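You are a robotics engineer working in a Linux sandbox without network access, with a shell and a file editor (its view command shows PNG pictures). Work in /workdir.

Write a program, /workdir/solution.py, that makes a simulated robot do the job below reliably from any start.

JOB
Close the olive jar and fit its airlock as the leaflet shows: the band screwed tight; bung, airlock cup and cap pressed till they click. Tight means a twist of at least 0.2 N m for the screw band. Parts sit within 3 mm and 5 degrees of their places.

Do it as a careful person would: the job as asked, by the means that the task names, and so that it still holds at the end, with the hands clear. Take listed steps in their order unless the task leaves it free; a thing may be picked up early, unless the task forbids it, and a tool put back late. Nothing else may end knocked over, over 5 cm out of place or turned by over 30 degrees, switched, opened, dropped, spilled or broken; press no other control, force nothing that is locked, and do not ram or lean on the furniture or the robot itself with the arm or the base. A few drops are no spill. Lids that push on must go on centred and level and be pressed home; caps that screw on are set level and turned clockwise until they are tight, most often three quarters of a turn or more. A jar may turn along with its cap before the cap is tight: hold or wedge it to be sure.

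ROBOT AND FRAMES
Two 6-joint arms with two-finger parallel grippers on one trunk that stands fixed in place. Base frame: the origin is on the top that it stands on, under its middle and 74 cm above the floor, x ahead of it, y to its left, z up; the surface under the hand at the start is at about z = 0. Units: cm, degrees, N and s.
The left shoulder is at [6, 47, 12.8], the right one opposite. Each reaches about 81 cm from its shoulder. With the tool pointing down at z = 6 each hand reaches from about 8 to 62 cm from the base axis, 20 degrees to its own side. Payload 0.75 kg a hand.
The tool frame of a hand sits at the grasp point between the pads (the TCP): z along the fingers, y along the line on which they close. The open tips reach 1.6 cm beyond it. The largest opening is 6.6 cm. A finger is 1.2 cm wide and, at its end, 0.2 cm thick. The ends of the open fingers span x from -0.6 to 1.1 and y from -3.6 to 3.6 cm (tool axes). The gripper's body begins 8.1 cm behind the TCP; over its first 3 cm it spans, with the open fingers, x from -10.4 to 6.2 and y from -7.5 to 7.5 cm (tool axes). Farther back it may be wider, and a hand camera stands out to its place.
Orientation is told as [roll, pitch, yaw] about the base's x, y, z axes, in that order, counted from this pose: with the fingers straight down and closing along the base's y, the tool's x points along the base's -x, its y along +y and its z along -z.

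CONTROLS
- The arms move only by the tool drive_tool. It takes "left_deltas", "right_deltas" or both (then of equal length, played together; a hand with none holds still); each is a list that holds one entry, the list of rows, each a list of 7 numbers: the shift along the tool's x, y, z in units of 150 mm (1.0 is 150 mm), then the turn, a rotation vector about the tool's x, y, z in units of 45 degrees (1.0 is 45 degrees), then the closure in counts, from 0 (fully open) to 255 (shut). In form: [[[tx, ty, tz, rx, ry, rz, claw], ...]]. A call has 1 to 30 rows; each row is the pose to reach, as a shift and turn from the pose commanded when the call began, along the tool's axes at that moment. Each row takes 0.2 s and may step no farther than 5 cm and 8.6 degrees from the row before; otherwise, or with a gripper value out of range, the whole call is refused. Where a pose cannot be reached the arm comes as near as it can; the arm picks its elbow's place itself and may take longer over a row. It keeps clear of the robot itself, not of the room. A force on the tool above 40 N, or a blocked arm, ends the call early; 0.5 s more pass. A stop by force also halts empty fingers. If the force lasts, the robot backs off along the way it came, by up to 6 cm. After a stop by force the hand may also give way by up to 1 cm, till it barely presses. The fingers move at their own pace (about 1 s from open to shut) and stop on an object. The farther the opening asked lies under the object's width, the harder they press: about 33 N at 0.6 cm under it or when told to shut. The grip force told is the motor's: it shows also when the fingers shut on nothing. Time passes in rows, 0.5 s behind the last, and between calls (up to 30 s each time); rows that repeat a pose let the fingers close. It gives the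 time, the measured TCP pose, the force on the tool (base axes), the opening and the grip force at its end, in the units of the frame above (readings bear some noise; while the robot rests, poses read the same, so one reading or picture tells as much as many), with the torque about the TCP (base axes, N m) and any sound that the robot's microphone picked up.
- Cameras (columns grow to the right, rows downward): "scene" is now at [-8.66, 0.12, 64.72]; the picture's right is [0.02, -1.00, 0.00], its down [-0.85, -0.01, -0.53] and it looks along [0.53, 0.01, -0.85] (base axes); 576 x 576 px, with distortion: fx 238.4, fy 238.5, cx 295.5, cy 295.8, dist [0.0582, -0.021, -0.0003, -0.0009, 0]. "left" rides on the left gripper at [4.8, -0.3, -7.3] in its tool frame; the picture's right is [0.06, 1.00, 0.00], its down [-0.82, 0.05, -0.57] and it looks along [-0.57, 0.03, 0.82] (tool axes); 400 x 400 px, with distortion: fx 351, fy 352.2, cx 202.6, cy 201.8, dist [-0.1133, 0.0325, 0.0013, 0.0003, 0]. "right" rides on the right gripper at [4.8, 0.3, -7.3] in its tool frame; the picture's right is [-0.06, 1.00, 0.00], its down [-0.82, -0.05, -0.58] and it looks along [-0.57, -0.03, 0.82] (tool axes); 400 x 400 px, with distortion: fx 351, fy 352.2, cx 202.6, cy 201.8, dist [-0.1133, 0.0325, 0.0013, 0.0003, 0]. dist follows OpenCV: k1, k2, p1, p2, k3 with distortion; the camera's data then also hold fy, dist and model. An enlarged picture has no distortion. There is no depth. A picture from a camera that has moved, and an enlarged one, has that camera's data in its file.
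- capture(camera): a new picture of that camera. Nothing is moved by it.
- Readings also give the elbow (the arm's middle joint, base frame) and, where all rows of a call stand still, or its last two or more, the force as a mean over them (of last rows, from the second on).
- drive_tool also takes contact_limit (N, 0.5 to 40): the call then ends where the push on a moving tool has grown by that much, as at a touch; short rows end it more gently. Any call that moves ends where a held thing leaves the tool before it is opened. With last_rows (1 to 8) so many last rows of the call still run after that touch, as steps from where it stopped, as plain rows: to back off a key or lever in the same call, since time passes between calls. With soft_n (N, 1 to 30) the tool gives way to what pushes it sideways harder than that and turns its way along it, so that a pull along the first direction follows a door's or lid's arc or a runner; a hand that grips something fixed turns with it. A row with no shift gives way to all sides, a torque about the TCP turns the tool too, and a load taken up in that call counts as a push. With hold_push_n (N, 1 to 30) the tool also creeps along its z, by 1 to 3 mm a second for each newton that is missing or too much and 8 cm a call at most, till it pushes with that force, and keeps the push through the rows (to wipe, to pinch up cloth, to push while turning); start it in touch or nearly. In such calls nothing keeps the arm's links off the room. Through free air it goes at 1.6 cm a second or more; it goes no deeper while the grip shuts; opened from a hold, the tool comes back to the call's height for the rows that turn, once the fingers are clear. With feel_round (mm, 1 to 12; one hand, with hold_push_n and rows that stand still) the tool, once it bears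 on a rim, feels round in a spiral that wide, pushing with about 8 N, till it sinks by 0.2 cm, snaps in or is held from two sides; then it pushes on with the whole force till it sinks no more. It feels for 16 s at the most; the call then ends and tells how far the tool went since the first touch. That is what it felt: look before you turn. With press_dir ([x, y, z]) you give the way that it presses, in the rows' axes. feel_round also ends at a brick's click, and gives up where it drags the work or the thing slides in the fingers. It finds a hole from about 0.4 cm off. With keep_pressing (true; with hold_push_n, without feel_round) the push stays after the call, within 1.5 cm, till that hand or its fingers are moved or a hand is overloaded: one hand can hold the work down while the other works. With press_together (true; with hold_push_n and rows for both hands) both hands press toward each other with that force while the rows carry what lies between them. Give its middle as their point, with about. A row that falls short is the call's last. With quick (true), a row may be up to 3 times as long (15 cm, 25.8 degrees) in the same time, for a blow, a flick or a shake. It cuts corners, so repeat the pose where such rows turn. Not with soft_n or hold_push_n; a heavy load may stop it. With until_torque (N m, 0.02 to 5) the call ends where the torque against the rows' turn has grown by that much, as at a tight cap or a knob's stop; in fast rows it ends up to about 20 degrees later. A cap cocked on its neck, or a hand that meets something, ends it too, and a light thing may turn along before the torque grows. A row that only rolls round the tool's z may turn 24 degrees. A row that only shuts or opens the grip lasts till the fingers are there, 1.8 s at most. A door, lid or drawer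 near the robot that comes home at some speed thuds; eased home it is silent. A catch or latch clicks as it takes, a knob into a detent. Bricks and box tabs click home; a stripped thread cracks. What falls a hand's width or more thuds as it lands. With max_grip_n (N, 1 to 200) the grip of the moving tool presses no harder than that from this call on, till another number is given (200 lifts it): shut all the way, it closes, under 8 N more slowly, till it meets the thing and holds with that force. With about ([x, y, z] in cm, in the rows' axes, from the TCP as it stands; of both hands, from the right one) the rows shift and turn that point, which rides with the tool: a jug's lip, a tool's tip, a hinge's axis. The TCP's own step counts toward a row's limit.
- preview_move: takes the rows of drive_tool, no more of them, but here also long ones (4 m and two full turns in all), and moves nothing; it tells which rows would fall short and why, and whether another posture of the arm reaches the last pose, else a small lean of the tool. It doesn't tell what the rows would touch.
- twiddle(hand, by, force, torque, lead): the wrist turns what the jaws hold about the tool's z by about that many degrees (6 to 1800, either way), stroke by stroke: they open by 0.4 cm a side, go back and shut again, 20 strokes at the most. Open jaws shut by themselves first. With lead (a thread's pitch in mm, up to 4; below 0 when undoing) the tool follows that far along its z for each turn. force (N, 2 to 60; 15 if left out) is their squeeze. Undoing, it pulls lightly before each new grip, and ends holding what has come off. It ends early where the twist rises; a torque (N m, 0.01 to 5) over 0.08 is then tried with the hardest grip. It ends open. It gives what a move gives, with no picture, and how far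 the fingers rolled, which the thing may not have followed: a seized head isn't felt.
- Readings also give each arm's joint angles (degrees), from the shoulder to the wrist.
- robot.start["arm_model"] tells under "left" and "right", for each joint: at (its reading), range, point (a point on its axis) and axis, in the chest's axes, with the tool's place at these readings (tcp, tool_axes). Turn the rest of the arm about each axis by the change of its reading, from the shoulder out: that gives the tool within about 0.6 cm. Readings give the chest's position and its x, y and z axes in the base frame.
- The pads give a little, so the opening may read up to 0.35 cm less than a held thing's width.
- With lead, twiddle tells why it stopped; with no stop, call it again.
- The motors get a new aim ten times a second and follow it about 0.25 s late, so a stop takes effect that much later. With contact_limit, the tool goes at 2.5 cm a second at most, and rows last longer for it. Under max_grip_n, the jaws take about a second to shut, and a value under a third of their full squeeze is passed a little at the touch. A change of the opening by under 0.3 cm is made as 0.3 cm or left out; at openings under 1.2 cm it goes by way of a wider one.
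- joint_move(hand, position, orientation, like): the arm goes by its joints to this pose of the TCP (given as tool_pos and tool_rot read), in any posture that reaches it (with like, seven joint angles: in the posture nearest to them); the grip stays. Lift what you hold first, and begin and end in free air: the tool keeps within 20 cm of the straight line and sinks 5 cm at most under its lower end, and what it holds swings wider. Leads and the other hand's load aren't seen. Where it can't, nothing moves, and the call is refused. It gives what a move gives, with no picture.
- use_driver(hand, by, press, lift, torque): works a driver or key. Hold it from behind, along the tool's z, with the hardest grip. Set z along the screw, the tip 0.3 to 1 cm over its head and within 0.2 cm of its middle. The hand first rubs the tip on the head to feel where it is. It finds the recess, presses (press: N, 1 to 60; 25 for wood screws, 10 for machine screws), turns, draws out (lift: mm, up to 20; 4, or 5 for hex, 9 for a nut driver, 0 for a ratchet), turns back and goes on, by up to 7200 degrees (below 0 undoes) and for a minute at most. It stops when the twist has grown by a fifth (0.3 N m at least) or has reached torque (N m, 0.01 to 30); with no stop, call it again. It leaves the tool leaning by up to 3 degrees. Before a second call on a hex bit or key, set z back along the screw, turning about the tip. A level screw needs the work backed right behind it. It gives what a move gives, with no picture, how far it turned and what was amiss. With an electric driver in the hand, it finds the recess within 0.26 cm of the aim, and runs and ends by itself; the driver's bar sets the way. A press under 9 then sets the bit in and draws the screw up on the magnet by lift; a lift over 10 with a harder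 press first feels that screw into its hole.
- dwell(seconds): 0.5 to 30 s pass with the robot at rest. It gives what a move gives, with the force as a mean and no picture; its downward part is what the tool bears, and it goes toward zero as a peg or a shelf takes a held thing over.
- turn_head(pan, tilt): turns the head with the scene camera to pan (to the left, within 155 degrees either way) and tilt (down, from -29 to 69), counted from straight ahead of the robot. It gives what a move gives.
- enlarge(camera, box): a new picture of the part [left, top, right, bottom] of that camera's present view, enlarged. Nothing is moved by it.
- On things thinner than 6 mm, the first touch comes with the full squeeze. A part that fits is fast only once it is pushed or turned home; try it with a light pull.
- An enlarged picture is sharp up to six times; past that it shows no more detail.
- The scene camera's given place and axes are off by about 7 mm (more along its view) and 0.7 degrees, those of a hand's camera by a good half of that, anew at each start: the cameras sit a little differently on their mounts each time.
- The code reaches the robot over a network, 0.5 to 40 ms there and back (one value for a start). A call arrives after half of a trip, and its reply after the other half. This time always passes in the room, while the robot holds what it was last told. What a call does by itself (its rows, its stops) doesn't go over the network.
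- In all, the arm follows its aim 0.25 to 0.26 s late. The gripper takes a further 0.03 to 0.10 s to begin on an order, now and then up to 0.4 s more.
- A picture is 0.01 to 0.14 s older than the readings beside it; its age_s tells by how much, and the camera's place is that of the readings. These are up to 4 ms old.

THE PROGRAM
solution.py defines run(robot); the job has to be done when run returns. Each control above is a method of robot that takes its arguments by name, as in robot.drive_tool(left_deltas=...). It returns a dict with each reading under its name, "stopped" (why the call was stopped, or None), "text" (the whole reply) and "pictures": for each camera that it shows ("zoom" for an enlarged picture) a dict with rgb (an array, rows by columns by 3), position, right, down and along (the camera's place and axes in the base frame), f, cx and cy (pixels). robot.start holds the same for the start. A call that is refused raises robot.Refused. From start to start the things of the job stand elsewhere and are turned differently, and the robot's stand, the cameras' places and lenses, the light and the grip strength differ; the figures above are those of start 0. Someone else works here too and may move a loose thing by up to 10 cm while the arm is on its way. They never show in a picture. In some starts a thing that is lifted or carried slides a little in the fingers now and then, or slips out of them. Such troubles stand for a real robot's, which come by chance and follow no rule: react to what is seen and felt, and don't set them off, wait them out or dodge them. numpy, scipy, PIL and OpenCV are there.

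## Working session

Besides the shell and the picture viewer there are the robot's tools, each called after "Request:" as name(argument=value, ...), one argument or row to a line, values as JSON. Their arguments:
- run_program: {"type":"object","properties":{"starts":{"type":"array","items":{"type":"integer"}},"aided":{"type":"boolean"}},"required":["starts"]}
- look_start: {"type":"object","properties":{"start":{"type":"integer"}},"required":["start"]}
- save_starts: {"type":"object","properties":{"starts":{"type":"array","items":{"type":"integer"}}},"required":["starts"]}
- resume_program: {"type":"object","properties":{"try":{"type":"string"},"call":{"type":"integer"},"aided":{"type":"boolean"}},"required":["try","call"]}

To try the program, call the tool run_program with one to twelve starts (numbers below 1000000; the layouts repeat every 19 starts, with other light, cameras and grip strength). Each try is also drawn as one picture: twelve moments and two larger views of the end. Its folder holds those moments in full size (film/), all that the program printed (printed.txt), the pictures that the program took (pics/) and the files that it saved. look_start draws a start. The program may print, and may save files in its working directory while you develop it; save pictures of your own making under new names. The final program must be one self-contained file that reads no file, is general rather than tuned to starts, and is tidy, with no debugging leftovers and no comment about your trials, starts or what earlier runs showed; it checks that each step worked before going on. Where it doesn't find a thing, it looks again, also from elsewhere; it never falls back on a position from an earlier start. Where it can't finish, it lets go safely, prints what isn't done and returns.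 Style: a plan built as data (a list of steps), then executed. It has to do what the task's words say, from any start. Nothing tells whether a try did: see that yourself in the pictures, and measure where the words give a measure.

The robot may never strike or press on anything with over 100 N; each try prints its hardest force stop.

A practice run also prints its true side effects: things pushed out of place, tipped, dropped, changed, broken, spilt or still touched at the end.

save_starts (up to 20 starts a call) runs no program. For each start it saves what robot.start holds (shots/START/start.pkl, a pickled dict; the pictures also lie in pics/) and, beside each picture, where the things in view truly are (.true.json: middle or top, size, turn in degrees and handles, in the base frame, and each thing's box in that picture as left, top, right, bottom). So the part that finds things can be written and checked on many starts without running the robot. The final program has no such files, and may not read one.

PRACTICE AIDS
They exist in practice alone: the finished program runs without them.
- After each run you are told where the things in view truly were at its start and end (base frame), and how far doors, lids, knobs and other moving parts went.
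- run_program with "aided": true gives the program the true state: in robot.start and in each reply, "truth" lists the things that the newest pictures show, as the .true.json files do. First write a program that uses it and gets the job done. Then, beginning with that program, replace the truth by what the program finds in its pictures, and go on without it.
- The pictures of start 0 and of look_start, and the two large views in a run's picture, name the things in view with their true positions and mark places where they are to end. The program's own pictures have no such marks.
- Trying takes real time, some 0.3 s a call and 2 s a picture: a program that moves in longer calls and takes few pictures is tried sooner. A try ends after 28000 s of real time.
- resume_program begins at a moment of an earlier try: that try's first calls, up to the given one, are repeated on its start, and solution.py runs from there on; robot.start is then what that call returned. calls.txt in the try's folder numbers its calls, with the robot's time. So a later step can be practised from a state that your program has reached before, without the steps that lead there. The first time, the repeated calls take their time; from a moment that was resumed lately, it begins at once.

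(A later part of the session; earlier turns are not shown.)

View /workdir/m1.png

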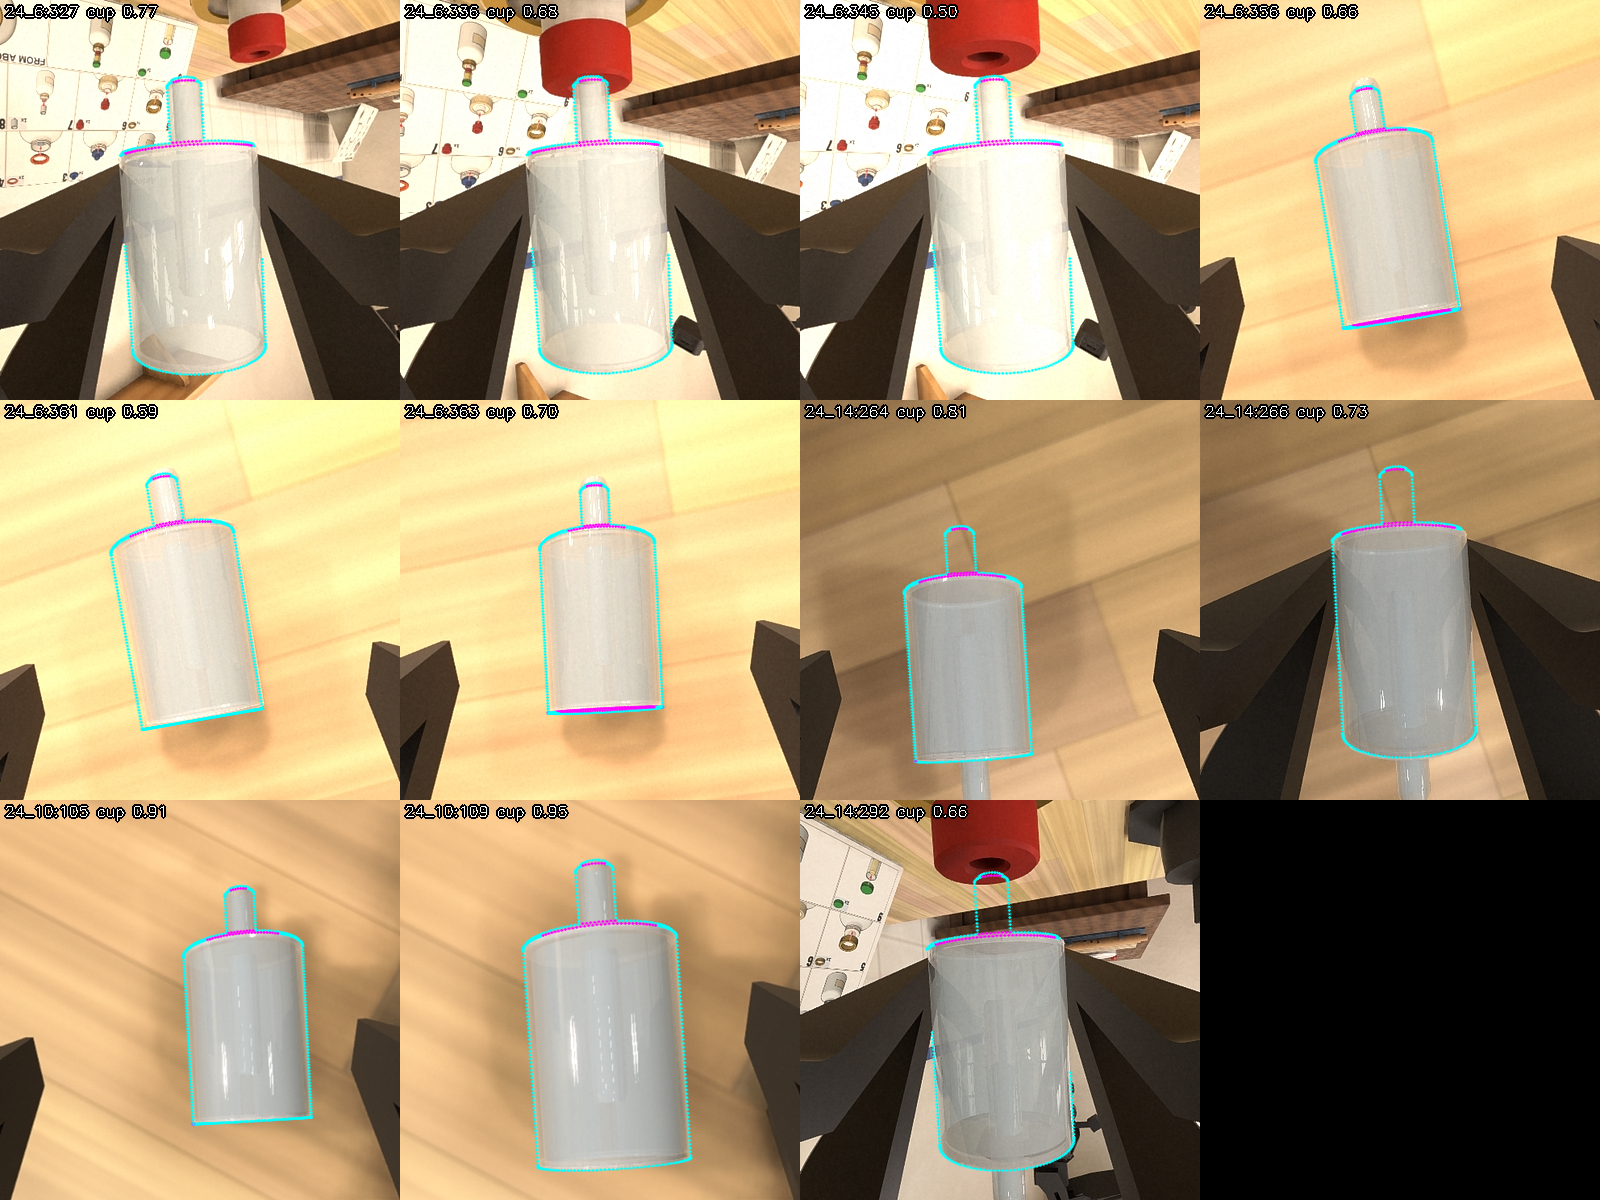

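```bash
cd /workdir/runs; grep -h -o 'out of reach.*' */log.txt | sed 's/row [0-9]*//g; s/short by.*//' | sort | uniq -c; grep -l "robot's body" */log.txt; grep -n -B3 'out of reach' 024_start14/log.txt | cut -c1-200; echo; grep -n 'out of reach\|take\|align\|TROUBLE' 024_start12/log.txt | cut -c1-170; sed -n '/put cup/,$p' 024_start10/log.txt | grep -v 'fit#' | sed -n 10,24p | cut -c1-220
```

```text
      1 out of reach, approached as far as the arm can': ' (: the arm is stretched; 
      7 out of reach, approached as far as the arm can:  (: joint 3 at its end (1 is at the shoulder); 
      4 out of reach, approached as far as the arm can:  (: joint 5 at its end (1 is at the shoulder); 
    105 out of reach, approached as far as the arm can:  (: the arm is stretched; 
      6 out of reach, approached as far as the arm can:  (: the arm would meet the robot's body; 
024_start10/log.txt
763-[645 1151] TROUBLE the bung does not go into its place
764-[645 1151] clear_up
765-[646 1152] TEXT stops so far: 2, the hardest at 40 N
766:[647 1153] TEXT right hand out of reach, approached as far as the arm can: row 3 (row 3: the arm is stretched; short by 0.5 cm and 0.0 degrees) | stops so far: 2, the hardest at 40 N

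7:[8 6] take left weight
15:[18 46] align left weight
34:[30 64] take left seal
43:[42 84] align left seal
73:[64 115] take right lid
88:[75 142] align right lid
112:[89 160] take left band
115:[94 174] TROUBLE the band is not where it was expected
119:[102 180] take left band
128:[114 217] align left band
143:[129 242] align left band
158:[139 255] align left band
170:[149 270] align left band
182:[159 285] align left band
194:[168 298] TROUBLE the band does not go into its place
201:[181 320] take left band
209:[191 349] align left band
221:[202 368] align left band
233:[211 380] align left band
248:[221 394] align left band
259:[229 405] align left band
270:[238 418] TROUBLE the band does not go into its place
276:[250 434] take left band
284:[260 464] align left band
299:[273 486] align left band
314:[287 509] align left band
329:[299 527] align left band
341:[307 538] align left band
356:[318 554] TROUBLE the band does not go into its place
364:[330 570] take left band
372:[340 599] align left band
384:[349 613] align left band
395:[357 624] align left band
407:[365 636] align left band
419:[374 648] align left band
430:[384 664] TROUBLE the band does not go into its place
436:[396 679] take left band
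444:[406 710] align left band
456:[417 728] align left band
468:[427 743] align left band
483:[439 761] align left band
495:[448 774] align left band
520:[461 795] TROUBLE the band does not lie in its place
532:[474 826] take right band
541:[484 842] align right band
599:[579 1019] take left bung
616:[590 1045] align left bung
617:[591 1047] TEXT left hand out of reach, approached as far as the arm can: row 4 (row 4: the arm is stretched; short by 1.4 cm and 6.0 degrees)
618:[592 1048] TEXT left hand out of reach, approached as far as the arm can: row 1 (row 1: the arm is stretched; short by 1.1 cm and 4.0 degrees)
619:[593 1049] TEXT left hand out of reach, approached as far as the arm can: row 1 (row 1: the arm is stretched; short by 1.0 cm and 3.0 degrees)
620:[594 1050] TEXT left hand out of reach, approached as far as the arm can: row 1 (row 1: the arm is stretched; short by 1.0 cm and 3.0 degrees)
621:[595 1050] TEXT left hand out of reach, approached as far as the arm can: row 1 (row 1: the arm is stretched; short by 1.9 cm and 6.0 degrees)
622:[596 1051] TEXT left hand out of reach, approached as far as the arm can: row 1 (row 1: the arm is stretched; short by 1.8 cm and 6.0 degrees)
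626:[599 1056] TEXT left hand out of reach, approached as far as the arm can: row 1 (row 1: the arm is stretched; short by 1.2 cm and 1.0 degrees)
627:[601 1059] TEXT left hand out of reach, approached as far as the arm can: row 2 (row 2: the arm is stretched; short by 1.9 cm and 2.0 degrees)
628:[602 1060] TEXT left hand out of reach, approached as far as the arm can: row 2 (row 2: the arm is stretched; short by 1.0 cm and 1.0 degrees)
658:[628 1101] take right cup
667:[639 1126] align right cup
696:[669 1175] take right float
705:[679 1192] align right float
724:[693 1213] take right cap
734:[705 1235] align right cap
[273 491] approach right cup
[276 501] TROUBLE the cup is not where it was expected
[276 501] clear_up
[278 504] set_down right cup
[278 504] TROUBLE there is no free way for the right arm
[278 504] clear_up
[280 508] set_down right cup
[280 508] TROUBLE there is no free way for the right arm
[280 508] clear_up
[282 511] set_down right cup
[282 511] TROUBLE there is no free way for the right arm
[282 511] clear_up
[284 514] set_down right cup
[284 514] TROUBLE there is no free way for the right arm
[284 514] clear_up
```

```bash
cd /workdir/runs; for s in 6 7 10 12 14; do echo == $s; awk '/put band/{f=1} /screw band/{f=0} f' 024_start$s/log.txt | grep -E 'TRUE.*(band|lid)|GAUGE|bear|TROUBLE|take' | sed 's/weight [^;]*;//; s/ yaw.*//' | cut -c1-130 | head -100; done
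```

```text
== 6
[96 173] take left band
[106 192]    TRUE band [-1.4  3.3 23.8] tilt 3
[109 197]    TRUE band [ 0.   0.2 19.4] tilt 0
[111 200]    TRUE band [ 0.   0.1 18.2] tilt 0
[112 203] bear 1.44 0.0 went [ 0.   -0.08 -1.41] F [2.9, -4.5, 13.9]
[113 203]    TRUE  band [ 0.   0.  16.8] tilt 0
[113 203] GAUGE band held [ 0.05 -0.08  0.67] slant 0.3 sup 0.93 w 5.72
[118 211]    TRUE band [ 0.   0.  16.8] tilt 0
[118 211] GAUGE band free [ 0.05 -0.08  0.68] slant 0.4 sup 0.93 w 6.59
== 7
[138 281] take left band
[153 310]    TRUE band [-0.1 -1.5 25. ] tilt 10
[156 315]    TRUE band [-0.2  0.3 19.4] tilt 2
[160 323]    TRUE band [-0.2  0.2 18.2] tilt 2
[161 325] bear 1.42 0.0 went [ 0.07 -0.14 -1.47] F [4.9, -3.5, 7.3]
[162 325]    TRUE  seal [ 0.   0.1 16.4] tilt 2; lid [-0.1  0.1 17.3] tilt 2; band [ 0.   0.  16.8] tilt 0
[162 325] GAUGE band held [ 0.1  -0.03  0.62] slant 1.6 sup 0.84 w 5.72
[167 332]    TRUE  lid [-0.2  0.1 17.3] tilt 2; JAR [40.8, 3.8, 8.3, -9.0, 0]
[167 332] GAUGE band free [ 0.09 -0.03  0.63] slant 2.2 sup 0.96 w 6.6
== 10
[106 186] take left band
[119 211]    TRUE band [-0.7  3.7 23.4] tilt 1
[122 216]    TRUE band [ 0.3  0.  19.3] tilt 0
[124 220]    TRUE band [-0.1 -0.2 18. ] tilt 0
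[127 225]    TRUE band [-0.2 -0.1 18.2] tilt 0
[128 228] bear 1.46 0.0 went [ 0.1   0.05 -1.51] F [2.0, -3.5, 7.8]
[129 228]    TRUE  seal [ 0.  -0.1 16.3] tilt 0; lid [ 0.  -0.2 17.2] tilt 0; band [ 0.   0.  16.8] tilt 0
[129 228] GAUGE band held [0.   0.15 0.7 ] slant 0.2 sup 0.99 w 5.7
[134 234]    TRUE lid [ 0.  -0.1 17.2] tilt 0
[134 234] GAUGE band free [0.04 0.09 0.66] slant 0.1 sup 0.94 w 6.6
== 12
[89 160] take left band
[94 174] TROUBLE the band is not where it was expected
[102 180] take left band
[114 217]    TRUE band [ 1.3 -1.3 25. ] tilt 10
[117 222]    TRUE band [-0.2  0.1 19.7] tilt 2
[122 231]    TRUE  band [-0.3  0.  18.2] tilt 3
[125 236]    TRUE band [-0.2  0.  18.1] tilt 2
[126 239] bear 1.25 0.0 went [ 0.01 -0.13 -0.85] F [0.9, -6.4, 12.9]
[127 239]    TRUE lid [-0.1 -0.1 17.3] tilt 2; band [-0.2 -0.1 17.4] tilt 6
[127 239] GAUGE band held [ 0.02 -0.08  1.2 ] slant 4.5 sup 0.95 w 5.85
[131 244]    TRUE seal [ 0.  -0.1 16.4] tilt 2; band [-0.1  0.  19.8] tilt 3
[133 247]    TRUE band [-0.1  0.  18.3] tilt 2
[135 250]    TRUE band [ 0.  -0.1 18.2] tilt 2
[136 252] bear 1.33 0.0 went [ 0.06 -0.12 -0.77] F [1.0, -1.2, 9.3]
[137 252]    TRUE band [ 0.  -0.2 17.5] tilt 1
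[137 252] GAUGE band held [ 0.1  -0.13  1.26] slant 0.7 sup 0.94 w 5.81
[141 257]    TRUE band [ 0.  -0.1 19.6] tilt 2
[145 264]    TRUE band [-0.1 -0.1 18.2] tilt 2
[146 267] bear 1.38 0.0 went [ 0.03 -0.09 -0.79] F [1.6, -6.2, 12.2]
[147 267]    TRUE band [ 0.  -0.2 17.5] tilt 2
[147 267] GAUGE band held [ 0.11 -0.11  1.3 ] slant 1.1 sup 0.95 w 5.78
[152 274]    TRUE band [-0.1 -0.1 19.2] tilt 2
[155 279]    TRUE  band [-0.1 -0.1 18.4] tilt 2
[156 282] bear 1.53 0.0 went [ 0.1  -0.13 -0.94] F [1.8, -7.2, 14.1]
[157 282]    TRUE band [ 0.  -0.2 17.5] tilt 2
[157 282] GAUGE band held [ 0.08 -0.11  1.29] slant 1.0 sup 0.97 w 5.74
[162 289]    TRUE lid [-0.1 -0.1 17.3] tilt 2; band [-0.1 -0.1 19.3] tilt 2
[164 292]    TRUE band [-0.1 -0.1 18.4] tilt 2
[165 295] bear 1.51 0.0 went [ 0.02 -0.07 -0.87] F [0.7, -3.6, 13.7]
[166 295]    TRUE band [ 0.  -0.2 17.5] tilt 2
[166 295] GAUGE band held [ 0.04 -0.13  1.29] slant 1.2 sup 0.97 w 5.74
[168 298] TROUBLE the band does not go into its place
[181 320] take left band
[191 349]    TRUE band [-1.4  4.5 23.5] tilt 2
[194 355]    TRUE band [-0.2  0.1 19.3] tilt 2
[198 362]    TRUE band [-0.1 -0.1 18.4] tilt 2
[199 365] bear 1.57 0.0 went [ 0.01 -0.09 -0.99] F [1.9, -9.5, 18.6]
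[200 365]    TRUE band [-0.1 -0.2 17.5] tilt 1
[200 365] GAUGE band held [-0.02 -0.01  1.22] slant 1.1 sup 0.95 w 5.74
[204 370]    TRUE band [ 0.  -0.3 19.1] tilt 2
[207 375]    TRUE band [-0.1 -0.1 18.5] tilt 2
[208 378] bear 1.58 0.0 went [ 0.01 -0.12 -1.03] F [3.0, -9.7, 17.5]
[209 378] GAUGE band held [ 0.   -0.06  1.26] slant 1.0 sup 0.95 w 5.74
[213 383]    TRUE band [ 0.  -0.2 19.8] tilt 2
[215 386]    TRUE band [ 0.  -0.1 18.4] tilt 2
[217 389]    TRUE lid [-0.1 -0.1 17.3] tilt 2
[218 392] bear 1.57 0.0 went [ 0.   -0.12 -1.01] F [2.0, -7.5, 18.6]
[219 392] GAUGE band held [-0.   -0.08  1.26] slant 1.3 sup 0.95 w 5.74
[223 396]    TRUE band [ 0.  -0.2 19.7] tilt 3
[226 402] bear 1.49 0.0 went [ 0.03 -0.1  -0.9 ] F [2.1, -8.5, 15.9]
[227 402]    TRUE band [ 0.  -0.2 17.5] tilt 1
[227 402] GAUGE band held [ 0.03 -0.05  1.26] slant 1.2 sup 0.94 w 5.74
[234 412]    TRUE band [-0.1  0.  18.3] tilt 2
[235 415] bear 1.38 0.0 went [ 0.04 -0.2  -0.82] F [2.8, -7.7, 14.6]
[236 415] GAUGE band held [ 0.05 -0.1   1.21] slant 1.1 sup 0.98 w 5.74
[238 418] TROUBLE the band does not go into its place
[250 434] take left band
[260 464]    TRUE band [-0.7  3.3 23.6] tilt 4
[263 470]    TRUE band [-0.1  0.  19.3] tilt 2
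[266 475]    TRUE band [-0.1  0.  18.1] tilt 2
[269 480]    TRUE band [ 0.  -0.1 18.2] tilt 2
[270 483] bear 1.29 0.0 went [ 0.03 -0.08 -0.74] F [1.5, -3.4, 11.6]
[271 483]    TRUE band [ 0.  -0.2 17.5] tilt 1
[271 483] GAUGE band held [ 0.03 -0.02  1.25] slant 1.1 sup 0.96 w 5.74
[276 490]    TRUE  band [-0.1 -0.1 19.6] tilt 2
[280 498]    TRUE band [ 0.  -0.1 18.3] tilt 2
[283 503]    TRUE lid [-0.1 -0.1 17.3] tilt 2; band [-0.1 -0.1 18.2] tilt 2
[284 506] bear 1.32 0.0 went [ 0.04 -0.09 -0.76] F [-0.8, 0.6, 9.2]
[285 506]    TRUE  band [-0.1 -0.2 17.5] tilt 1
[285 506] GAUGE band held [-0.   -0.04  1.22] slant 1.1 sup 0.96 w 5.74
[289 511]    TRUE band [ 0.  -0.2 19.7] tilt 2
[291 514]    TRUE seal [ 0.  -0.1 16.4] tilt 2; band [ 0.  -0.1 17.9] tilt 2
[295 521]    TRUE band [-0.1 -0.1 18.5] tilt 2
[296 524] bear 1.68 0.0 went [ 0.   -0.1  -1.11] F [2.2, -10.3, 17.4]
[297 524]    TRUE band [-0.1 -0.2 17.5] tilt 1
[297 524] GAUGE band held [ 0.03 -0.07  1.22] slant 1.1 sup 0.95 w 5.74
[301 529]    TRUE band [ 0.  -0.2 19.9] tilt 2
[303 532]    TRUE band [ 0.  -0.1 18.4] tilt 2
[304 535] bear 1.50 0.0 went [ 0.  -0.1 -0.9] F [2.6, -9.4, 16.6]
[305 535]    TRUE band [ 0.  -0.2 17.5] tilt 2
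[305 535] GAUGE band held [ 0.06 -0.05  1.26] slant 1.2 sup 0.94 w 5.74
[309 540]    TRUE band [-0.1 -0.1 19.5] tilt 2
[311 543]    TRUE band [ 0.  -0.1 18.3] tilt 2
[314 549]    TRUE lid [-0.1 -0.1 17.3] tilt 2; band [-0.1 -0.1 18.4] tilt 2
[315 551] bear 1.55 0.0 went [ 0.04 -0.09 -1.  ] F [2.2, -5.2, 16.4]
[316 551]    TRUE band [ 0.  -0.2 17.5] tilt 1
[316 551] GAUGE band held [ 0.01 -0.09  1.24] slant 1.1 sup 0.96 w 5.74
[318 554] TROUBLE the band does not go into its place
[330 570] take left band
[340 599]    TRUE band [-0.5  3.3 23.4] tilt 3
[343 604]    TRUE band [-0.1  0.  19.1] tilt 1
[345 608]    TRUE band [ 0.  -0.1 18.4] tilt 2
[346 610] bear 1.47 0.0 went [-0.02 -0.12 -0.9 ] F [1.3, -8.2, 14.9]
[347 610]    TRUE band [ 0.  -0.2 17.5] tilt 1
[347 610] GAUGE band held [ 0.04 -0.08  1.24] slant 0.9 sup 0.96 w 5.7
[351 616]    TRUE band [-0.1 -0.1 19.7] tilt 2
[353 619]    TRUE band [ 0.  -0.1 18.2] tilt 2
[354 621] bear 1.36 0.0 went [ 0.01 -0.14 -0.83] F [-0.7, 4.6, 6.7]
[355 621] GAUGE band held [ 0.01 -0.09  1.23] slant 1.1 sup 0.95 w 5.7
[359 626]    TRUE band [ 0.  -0.2 19.5] tilt 2
== 14
[486 849] take left band
[496 867]    TRUE band [-1.5  3.2 24. ] tilt 2
[499 872]    TRUE band [-0.2 -0.2 19.3] tilt 0
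[503 879]    TRUE band [ 0.   0.  18.2] tilt 1
[504 882] bear 1.46 0.0 went [ 0.05 -0.04 -1.44] F [1.6, -3.3, 13.6]
[505 882]    TRUE band [ 0.   0.  16.8] tilt 0
[505 882] GAUGE band held [-0.01 -0.09  0.67] slant 0.2 sup 0.98 w 5.71
[510 889] GAUGE band free [-0.02 -0.08  0.69] slant 0.3 sup 0.96 w 6.61
```

```bash
cd /workdir/runs; for s in 14 12 7 6 10; do echo == $s; awk '/put seal/{f=1} /put band/{f=0} f' 024_start$s/log.txt | grep -E 'TRUE.*(seal|lid)|GAUGE|bear|TROUBLE|take|SURVEY' | sed 's/weight [^;]*;//; s/ yaw.*//' | cut -c1-120 | head -72; done
```

```text
== 14
[76 138] take left seal
[90 165]    TRUE seal [-5.5 -0.6 26.5] tilt 2
[92 168]    TRUE seal [ 0.1 -0.2 19. ] tilt 1
[99 181]    TRUE seal [ 0.1 -0.1 17.6] tilt 0
[102 185]    TRUE seal [ 0.   0.  17.2] tilt 0
[103 188] TROUBLE the left hand has lost what it held
[108 195]    TRUE seal [-0.1 -0.1 16.7] tilt 8
[111 195] SURVEY jar[22.32  4.13]s0:0.92 bung[35.92 -1.16]s0:0.99 float[ 27.49 -25.43]s0:0.98 lid[8.41 9.87]s0:0.95 cap[
[116 218] GAUGE seal free [-0.11 -0.13  0.25] slant 7.2 sup 0.96 w 1.29
[118 221] GAUGE seal free [-0.12 -0.11  0.02] slant 7.1 sup 0.99 w 1.29
[122 228] bear 1.99 12.0 went [-0.07 -0.12 -1.61] F [1.9, -4.0, 23.6]
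[126 232] GAUGE seal free [-0.15 -0.12  0.02] slant 7.2 sup 0.97 w 4.2
[132 243] bear 1.59 16.0 went [-0.08  0.03 -1.19] F [6.3, -11.5, 29.2]
[136 247] GAUGE seal free [-0.15 -0.12  0.06] slant 7.3 sup 0.97 w 4.2
[141 256] bear 1.65 20.0 went [-0.04  0.02 -1.26] F [5.8, -8.1, 26.9]
[145 260] GAUGE seal free [-0.15 -0.09  0.03] slant 7.2 sup 0.98 w 4.2
[151 271] bear 1.66 20.0 went [-0.09 -0.07 -1.28] F [8.2, -13.8, 34.4]
[155 275] GAUGE seal free [-0.15 -0.1   0.04] slant 7.2 sup 0.98 w 4.2
[155 275] TROUBLE the seal does not go home
[163 283] SURVEY jar[22.32  4.14]s0:0.92 float[ 27.49 -25.43]s0:0.99 bung[35.92 -1.16]s0:0.99 cup[49.27 -8.55]s90:0.96 l
[168 307] GAUGE seal free [-0.13 -0.01  0.14] slant 7.3 sup 0.96 w 4.79
[174 318] bear 1.50 12.0 went [-0.05  0.02 -1.09] F [3.8, -6.7, 28.3]
[178 322] GAUGE seal free [-0.15  0.03  0.18] slant 7.3 sup 0.96 w 4.2
[189 341] bear 1.79 16.0 went [-0.08  0.   -1.36] F [5.1, -8.3, 28.8]
[193 345] GAUGE seal free [-0.16 -0.01  0.17] slant 7.3 sup 0.96 w 4.2
[198 354] TROUBLE the left arm stopped in row 12 (left hand): the force on the tool passed its limit at 40 N (the readin
[206 361] SURVEY jar[22.31  4.13]s0:0.91 float[ 27.49 -25.43]s0:0.99 bung[35.92 -1.16]s0:0.99 cap[ 13.65 -17.97]s0:0.96 
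[211 384] GAUGE seal free [-0.14 -0.    0.16] slant 7.4 sup 0.97 w 4.79
[226 411] bear 1.78 12.0 went [ 0.02 -0.07 -1.42] F [3.0, -5.0, 22.2]
[230 415] GAUGE seal free [-0.14  0.02  0.17] slant 7.3 sup 0.97 w 4.2
[239 431] bear 1.55 16.0 went [ 0.01 -0.07 -1.12] F [8.1, -11.4, 29.3]
[243 436] GAUGE seal free [-0.12  0.03  0.16] slant 7.2 sup 0.96 w 4.2
[249 446] bear 1.77 20.0 went [-0.02  0.13 -1.37] F [7.9, -12.7, 36.7]
[253 451] GAUGE seal free [-0.17  0.01  0.18] slant 7.3 sup 0.97 w 4.2
[260 463] bear 1.62 20.0 went [-0.05  0.07 -1.27] F [10.4, -17.7, 34.5]
[264 468]    TRUE seal [-0.1  0.  16.7] tilt 8
[264 468] GAUGE seal free [-0.12  0.04  0.19] slant 7.2 sup 0.97 w 4.2
[264 468] TROUBLE the seal does not go home
[272 475] SURVEY jar[22.3   4.14]s0:0.95 bung[35.92 -1.16]s0:0.99 float[ 27.49 -25.43]s0:0.98 lid[8.41 9.87]s0:0.95 cup[
[278 500] GAUGE seal free [-0.13 -0.01  0.16] slant 7.3 sup 0.98 w 4.79
[283 509] bear 1.65 12.0 went [-0.08 -0.03 -1.23] F [3.6, -7.5, 26.7]
[287 514] GAUGE seal free [-0.16 -0.02  0.15] slant 7.2 sup 0.97 w 4.2
[291 520] bear 1.67 16.0 went [-0.06  0.   -1.28] F [6.4, -5.7, 27.9]
[295 524] GAUGE seal free [-0.15 -0.02  0.16] slant 7.3 sup 0.98 w 4.2
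[300 533] bear 1.68 20.0 went [-0.04  0.07 -1.27] F [8.1, -10.7, 34.6]
[304 538] GAUGE seal free [-0.14 -0.04  0.15] slant 7.3 sup 0.97 w 4.2
[310 548] bear 1.74 20.0 went [ 0.05 -0.05 -1.36] F [7.4, -11.3, 32.5]
[314 553] GAUGE seal free [-0.12 -0.15  0.24] slant 7.3 sup 0.98 w 4.2
[314 553] TROUBLE the seal does not go home
[322 560] SURVEY jar[22.3   4.15]s0:0.90 float[ 27.49 -25.43]s0:0.99 bung[35.92 -1.16]s0:0.99 lid[8.41 9.87]s0:0.95 cap[
[327 585] GAUGE seal free [-0.13 -0.03  0.16] slant 7.3 sup 0.98 w 4.79
[338 604] bear 1.85 12.0 went [-0.05 -0.02 -1.45] F [5.9, -11.9, 25.6]
[342 608] GAUGE seal free [-0.15 -0.02  0.14] slant 7.3 sup 0.96 w 4.2
[349 621] bear 1.57 16.0 went [ 0.02 -0.17 -1.13] F [6.1, -8.2, 28.7]
[353 625] GAUGE seal free [-0.15 -0.04  0.12] slant 7.2 sup 0.97 w 4.2
[360 638] TROUBLE the left arm stopped in row 11 (left hand): the force on the tool passed its limit at 40 N (the readin
[368 645] SURVEY jar[22.29  4.15]s0:0.91 bung[35.92 -1.16]s0:0.99 float[ 27.49 -25.43]s0:0.98 cap[ 13.65 -17.97]s0:0.96 
[373 668] GAUGE seal free [-0.13 -0.02  0.13] slant 7.2 sup 0.98 w 4.79
[377 676] bear 1.90 12.0 went [-0.04  0.04 -1.51] F [5.4, -7.7, 25.9]
[381 680] GAUGE seal free [-0.14 -0.04  0.14] slant 7.2 sup 0.97 w 4.2
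[387 690] bear 1.55 16.0 went [-0.09  0.05 -1.18] F [7.5, -12.6, 30.4]
[391 695] GAUGE seal free [-0.14 -0.06  0.14] slant 7.2 sup 0.97 w 4.2
[395 701] bear 1.69 20.0 went [ 0.   -0.02 -1.31] F [7.2, -10.7, 34.0]
[399 706]    TRUE seal [-0.1  0.  16.6] tilt 7
[399 706] GAUGE seal free [-0.14 -0.01  0.1 ] slant 7.0 sup 0.98 w 4.2
[407 721] bear 1.87 20.0 went [-0.15  0.   -1.48] F [6.7, -10.7, 36.6]
[411 725] GAUGE seal free [-0.09 -0.01  0.1 ] slant 7.0 sup 0.98 w 4.2
[411 725] TROUBLE the seal does not go home
[419 733] SURVEY jar[22.28  4.16]s0:0.93 float[ 27.49 -25.43]s0:0.99 bung[35.92 -1.16]s0:0.99 lid[8.41 9.87]s0:0.95 cap[
[424 756] GAUGE seal free [-0.09 -0.13  0.16] slant 6.9 sup 0.97 w 4.79
[429 765] bear 1.63 12.0 went [-0.06 -0.05 -1.22] F [3.1, -5.6, 24.3]
[433 769] GAUGE seal free [-0.1  -0.05 -0.04] slant 6.9 sup 0.97 w 4.2
== 12
[30 64] take left seal
[42 84]    TRUE seal [-0.1  2.3 26.2] tilt 6
[45 89]    TRUE seal [ 0.   0.2 18.3] tilt 0
[47 92]    TRUE seal [ 0.   0.1 17.3] tilt 0
[48 95] bear 1.06 6.0 went [ 0.02 -0.08 -0.74] F [1.4, -6.5, 14.1]
[49 95]    TRUE seal [ 0.   0.  16.7] tilt 3
[49 95] GAUGE seal held [-0.04 -0.06  0.44] slant 2.6 sup 0.93 w 0.65
[54 101]    TRUE seal [ 0.  -0.1 16.7] tilt 3
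[54 101] GAUGE seal free [-0.03 -0.08  0.43] slant 2.5 sup 0.95 w 1.44
[56 104] GAUGE seal free [-0.05 -0.15  0.28] slant 2.6 sup 0.96 w 1.44
[60 111] bear 1.49 12.0 went [-0.03 -0.05 -1.57] F [2.7, -14.4, 20.9]
[64 115]    TRUE seal [ 0.  -0.1 16.4] tilt 3
[64 115] GAUGE seal free [ 0.03 -0.15  0.2 ] slant 2.8 sup 0.94 w 4.26
[64 115] take right lid
[75 142]    TRUE lid [ 2.5 -3.5 26.7] tilt 0
[78 147]    TRUE lid [-0.2  0.2 19.8] tilt 2
[80 149]    TRUE lid [-0.1 -0.1 18.5] tilt 3
[81 152] bear 1.08 4.0 went [-0.03  0.   -1.2 ] F [-0.3, -0.8, 8.0]
[82 152]    TRUE lid [-0.2 -0.1 17.3] tilt 3
[82 152] GAUGE lid held [-0.05  0.04 -0.12] slant 0.4 sup 0.92 w 2.39
[87 158]    TRUE lid [-0.1 -0.1 17.3] tilt 3
[87 158] GAUGE lid free [-0.12  0.12 -0.11] slant 0.1 sup 0.92 w 3.38
[89 160] GAUGE lid free [-0.13  0.14 -0.11] slant 0.1 sup 0.92 w 3.38
== 7
[38 83] take left seal
[50 103]    TRUE seal [-5.5 -1.9 25.9] tilt 7
[53 108]    TRUE seal [ 0.  -0.2 18.5] tilt 1
[55 111]    TRUE seal [ 0.   0.1 17.2] tilt 0
[56 114] bear 0.86 6.0 went [-0.03 -0.06 -0.49] F [-3.1, 5.6, 6.1]
[57 114]    TRUE seal [ 0.   0.  16.7] tilt 2
[57 114] GAUGE seal held [ 0.05 -0.07  0.42] slant 1.1 sup 0.97 w 0.6
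[62 120] GAUGE seal free [ 0.05 -0.06  0.39] slant 0.9 sup 0.97 w 1.4
[64 123] GAUGE seal free [ 0.05 -0.06  0.4 ] slant 1.0 sup 0.97 w 1.4
[77 148] bear 1.32 12.0 went [-0.02  0.02 -1.39] F [8.3, -6.9, 16.3]
[81 152]    TRUE seal [-0.1  0.1 16.4] tilt 2
[81 152] GAUGE seal free [ 0.11 -0.04  0.14] slant 2.0 sup 0.95 w 4.2
[81 152] take left lid
[85 161] TROUBLE the lid is not where it was expected
[93 169] SURVEY jar[39.99  3.39]s0:0.81 bung[ 25.44 -26.43]s0:0.99 lid[31.3   8.62]s0:0.98 cap[14.66 -2.89]s0:0.96 float
[93 169] take left lid
[109 229] take left lid
[121 246]    TRUE lid [-4.3 -0.2 26.1] tilt 8
[124 254]    TRUE lid [-0.4  0.3 19.7] tilt 2
[129 266]    TRUE lid [-0.2  0.3 18.4] tilt 2
[130 269] bear 1.07 4.0 went [ 0.03 -0.07 -1.17] F [2.5, -1.6, 8.8]
[131 269]    TRUE lid [-0.2  0.2 17.3] tilt 2
[131 269] GAUGE lid held [-0.02 -0.01 -0.1 ] slant 0.5 sup 0.69 w 2.44
[136 278] GAUGE lid free [-0.04  0.04 -0.13] slant 0.2 sup 0.94 w 3.44
[138 281] GAUGE lid free [-0.02  0.03 -0.1 ] slant 0.2 sup 0.90 w 3.44
== 6
[32 69] take left seal
[44 89]    TRUE seal [-5.6 -0.5 26.3] tilt 1
[47 94]    TRUE seal [ 0.   0.2 18.5] tilt 0
[50 99]    TRUE seal [ 0.1  0.  17.2] tilt 0
[52 102]    TRUE seal [ 0.   0.1 17.7] tilt 0
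[53 105] bear 1.47 6.0 went [ 0.07 -0.08 -1.41] F [1.6, -4.2, 12.4]
[54 105]    TRUE seal [ 0.1  0.1 16.6] tilt 6
[54 105] GAUGE seal held [ 0.02 -0.07  0.28] slant 5.8 sup 0.92 w 0.65
[59 111] GAUGE seal free [ 0.02 -0.26  0.69] slant 5.4 sup 0.95 w 1.44
[61 114] GAUGE seal free [ 0.02 -0.25  0.69] slant 5.4 sup 0.97 w 1.44
[67 126] bear 1.35 12.0 went [-0.08 -0.02 -1.32] F [1.1, -3.2, 19.6]
[71 130]    TRUE seal [ 0.   0.1 16.3] tilt 0
[71 130] GAUGE seal free [0.   0.06 0.1 ] slant 0.5 sup 0.95 w 4.14
[71 130] take left lid
[81 147]    TRUE lid [-3.9  0.8 26.7] tilt 2
[84 152]    TRUE lid [ 0.1  0.2 19.5] tilt 1
[87 157]    TRUE lid [ 0.   0.1 18.1] tilt 1
[88 160] bear 0.83 4.0 went [-0.06 -0.03 -0.96] F [0.9, 1.0, 7.3]
[89 160]    TRUE lid [ 0.   0.1 17.2] tilt 0
[89 160] GAUGE lid held [-0.11  0.15 -0.07] slant 8.0 sup 0.84 w 2.45
[94 170] GAUGE lid free [-0.09  0.05 -0.06] slant 0.7 sup 0.86 w 3.46
[96 173] GAUGE lid free [-0.09  0.05 -0.09] slant 0.8 sup 0.86 w 3.46
== 10
[38 79] take right seal
[51 104]    TRUE seal [ 5.1 -3.4 26.6] tilt 2
[54 109]    TRUE seal [-0.1 -0.1 18.6] tilt 0
[59 118]    TRUE seal [-0.1  0.1 17.3] tilt 1
[65 128]    TRUE seal [ 0.   0.  17.5] tilt 1
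[66 130] bear 1.35 6.0 went [-0.04 -0.01 -1.43] F [1.7, 5.5, 9.9]
[67 130]    TRUE seal [-0.1  0.  16.6] tilt 6
[67 130] GAUGE seal held [0.14 0.15 0.83] slant 5.4 sup 0.91 w 0.84
[72 137] GAUGE seal free [0.16 0.18 0.61] slant 5.0 sup 0.94 w 1.62
[74 139] GAUGE seal free [0.16 0.18 0.6 ] slant 4.9 sup 0.94 w 1.62
[78 146] bear 1.26 12.0 went [ 0.07 -0.02 -1.2 ] F [3.2, 6.4, 19.3]
[82 151]    TRUE seal [-0.1  0.  16.3] tilt 0
[82 151] GAUGE seal free [-0.14 -0.14  0.23] slant 0.8 sup 0.96 w 4.23
[82 151] take right lid
[92 167]    TRUE lid [ 2.5 -3.1 26.6] tilt 2
[94 170]    TRUE lid [-0.2  0.  20. ] tilt 1
[97 175]    TRUE lid [-0.1 -0.1 18.4] tilt 0
[98 177] bear 1.10 4.0 went [ 0.12  0.12 -0.91] F [3.6, 7.1, 15.7]
[99 177]    TRUE lid [-0.1  0.  17.5] tilt 8
[99 177] GAUGE lid held [-0.03 -0.05  0.26] slant 7.6 sup 0.90 w 2.43
[104 183]    TRUE seal [-0.1 -0.1 16.3] tilt 0; lid [-0.1 -0.1 17.2] tilt 0
[104 183] GAUGE lid free [ 0.02  0.04 -0.08] slant 0.2 sup 0.90 w 3.42
[106 186] GAUGE lid free [ 0.03  0.06 -0.11] slant 0.2 sup 0.92 w 3.42
```

```bash
cd /workdir/runs; awk -F'[][ ]' '($2>=99&&$2<=104)||($2>=116&&$2<=127)||($2>=429&&$2<=470)' 024_start14/log.txt | grep -v 'so far' | cut -c1-170 | head -70
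```

```text
[99 181]    TRUE seal [ 0.1 -0.1 17.6] tilt 0
[99 181]   fit#43 seal moved [-0.    0.02  0.02] turn [ 0.1  -0.05 -0.  ] at [22.26  4.96 17.15] sup 0.97 fill 0.84 
[99 181]   fit#44 jar moved [-0.01 -0.   -0.05] turn [ 0.01 -0.01  0.  ] at [22.24  5.11 -0.15] sup 0.86 fill 0.97 rel [ 0.02 -0.15  0.  ]
[102 185]    TRUE seal [ 0.   0.  17.2] tilt 0
[102 185]   fit#45 seal moved [ 0.02 -0.02 -0.01] turn [0.07 0.06 0.  ] at [22.24  5.11 16.67] sup 0.97 fill 0.84 
[102 185]   fit#46 jar moved [-0.01  0.02  0.07] turn [-0. -0.  0.] at [22.23  5.13 -0.08] sup 0.94 fill 0.98 rel [ 0.01 -0.02  0.  ]
[103 188] STOP stopped in row 5 (left hand): the held thing left the tool; the commanded pose is now the measured one
[103 188] TROUBLE the left hand has lost what it held
[103 188] clear_up
[116 218]   fit#52 seal moved [-0.07 -0.03  0.04] turn [-3.42  6.34  0.  ] at [22.17  4.93 16.18] sup 0.96 fill 0.94 rel [ 1.88  1.01 -0.13]
[116 218]   fit#53 jar moved [-0.01  0.08 -0.21] turn [-0.05 -0.01  0.  ] at [22.28  5.05  0.03] sup 0.80 fill 0.79 rel [-0.11 -0.13  0.  ]
[116 218] GAUGE seal free [-0.11 -0.13  0.25] slant 7.2 sup 0.96 w 1.29
[116 218] press seal
[116 218] come_over seal
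[118 221]   fit#54 seal moved [-0.07 -0.09  0.02] turn [-3.39  6.29  0.  ] at [22.17  4.88 16.16] sup 0.99 fill 0.94 rel [ 1.86  1.05 -0.12]
[118 221]   fit#55 jar moved [-0.01  0.03 -0.2 ] turn [-0.04  0.01  0.  ] at [22.28  5.01  0.04] sup 0.69 fill 0.77 rel [-0.11 -0.14  0.  ]
[118 221] GAUGE seal free [-0.12 -0.11  0.02] slant 7.1 sup 0.99 w 1.29
[121 225]   fit#56 seal moved [-0.1  -0.04  0.02] turn [-3.16  5.91  0.  ] at [22.14  4.93 16.17] sup 0.97 fill 0.95 
[122 228] bear 1.99 12.0 went [-0.07 -0.12 -1.61] F [1.9, -4.0, 23.6]
[126 232]   fit#57 seal moved [-0.1  -0.09  0.02] turn [-3.44  6.29  0.  ] at [22.14  4.87 16.16] sup 0.97 fill 0.94 rel [ 1.89  1.07 -0.12]
[126 232]   fit#58 jar moved [-0.09  0.2  -0.64] turn [-0.2   0.04  0.  ] at [22.19  5.13 -0.4 ] sup 0.54 fill 0.74 rel [-0.06 -0.32  0.  ]
[126 232] GAUGE seal free [-0.15 -0.12  0.02] slant 7.2 sup 0.97 w 4.2
[429 765] bear 1.63 12.0 went [-0.06 -0.05 -1.22] F [3.1, -5.6, 24.3]
[433 769]   fit#164 seal moved [-0.05 -0.04 -0.04] turn [-1.56  6.67  0.  ] at [22.17  4.94 16.13] sup 0.97 fill 0.94 rel [ 1.94  0.48 -0.11]
[433 769]   fit#165 jar moved [-0.05  0.23 -0.72] turn [-0.13  0.04  0.  ] at [22.21  5.19 -0.45] sup 0.54 fill 0.75 rel [-0.05 -0.28  0.  ]
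[433 769] GAUGE seal free [-0.1  -0.05 -0.04] slant 6.9 sup 0.97 w 4.2
[437 774]   fit#166 seal moved [-0.   -0.01  0.  ] turn [-0.08  0.52 -0.  ] at [22.13  4.94 16.13] sup 0.98 fill 0.94 
[438 778] bear 1.54 16.0 went [-0.07  0.02 -1.13] F [5.6, -9.2, 24.7]
[442 782]    TRUE seal [ 0.1  0.1 16.3] tilt 0
[442 782]   fit#167 seal moved [ 0.08  0.03 -0.32] turn [ 0.34 -0.06  0.  ] at [22.35  5.03 15.85] sup 0.94 fill 0.92 rel [-0.1  -0.13 -0.  ]
[442 782]   fit#168 jar moved [ 0.07  0.11 -0.05] turn [-0.06  0.03  0.  ] at [22.33  5.08  0.22] sup 0.51 fill 0.00 rel [ 0.01 -0.07  0.  ]
[442 782] GAUGE seal free [ 0.08  0.03 -0.32] slant 0.3 sup 0.94 w 4.2
[442 782] put lid
[442 782] take left lid
[444 787]   fit#169 lid moved [ 0.84  0.54 -0.22] turn [ 0.54 -0.37  0.  ] at [ 9.26 10.42 -0.22] sup 0.91 fill 1.00 
[446 790]   fit#170 lid moved [0.04 0.15 0.02] turn [-0.01  0.12 -0.  ] at [ 9.24 10.48 -0.18] sup 0.90 fill 0.98 
[448 792]   fit#171 lid moved [ 0.03 -0.05  0.02] turn [-0.01 -0.    0.  ] at [ 9.28 10.43 -0.17] sup 0.90 fill 0.98 
[450 794]   fit#172 lid moved [-0.04  0.03  0.  ] turn [-0.01  0.01  0.  ] at [ 9.24 10.47 -0.16] sup 0.92 fill 0.98 
[454 799]   fit#173 lid moved [-0.03 -0.03  0.07] turn [-0.63 -0.01 -0.  ] at [ 9.14 11.23  3.45] sup 0.97 fill 0.96 
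[454 799] approach left lid
[456 802]    TRUE lid [-3.7  0.8 27.4] tilt 2
[456 802]   fit#174 lid moved [-0.   -0.01 -0.02] turn [ 0.04  0.01 -0.  ] at [18.58  5.58 26.07] sup 0.87 fill 0.95 
[456 802]   fit#175 seal moved [ 0.01 -0.23 -0.32] turn [-0.44  0.15  0.  ] at [22.24  4.63 -0.05] sup 0.93 fill 0.88 rel [-3.73  0.74  0.  ]
[456 802] align left lid
[459 807]    TRUE lid [ 0.  -0.2 19.5] tilt 1
[459 807]   fit#176 lid moved [ 0.02  0.02 -0.  ] turn [-0.22 -0.02  0.  ] at [22.37  4.66 18.2 ] sup 0.89 fill 0.95 
[459 807]   fit#177 seal moved [ 0.05  0.16 -0.05] turn [ 0.03 -0.    0.  ] at [22.37  5.02 -0.09] sup 0.95 fill 0.86 rel [-0.   -0.35  0.  ]
[466 820]    TRUE lid [-0.1  0.  18.3] tilt 0
[466 820]   fit#178 lid moved [ 0.   -0.03 -0.01] turn [ 0.1  -0.04 -0.  ] at [22.2   4.94 17.02] sup 0.92 fill 0.96 
[466 820]   fit#179 seal moved [-0.02  0.01 -0.02] turn [-0. -0. -0.] at [22.35  5.02 -0.11] sup 0.91 fill 0.75 rel [-0.15 -0.08  0.  ]
```

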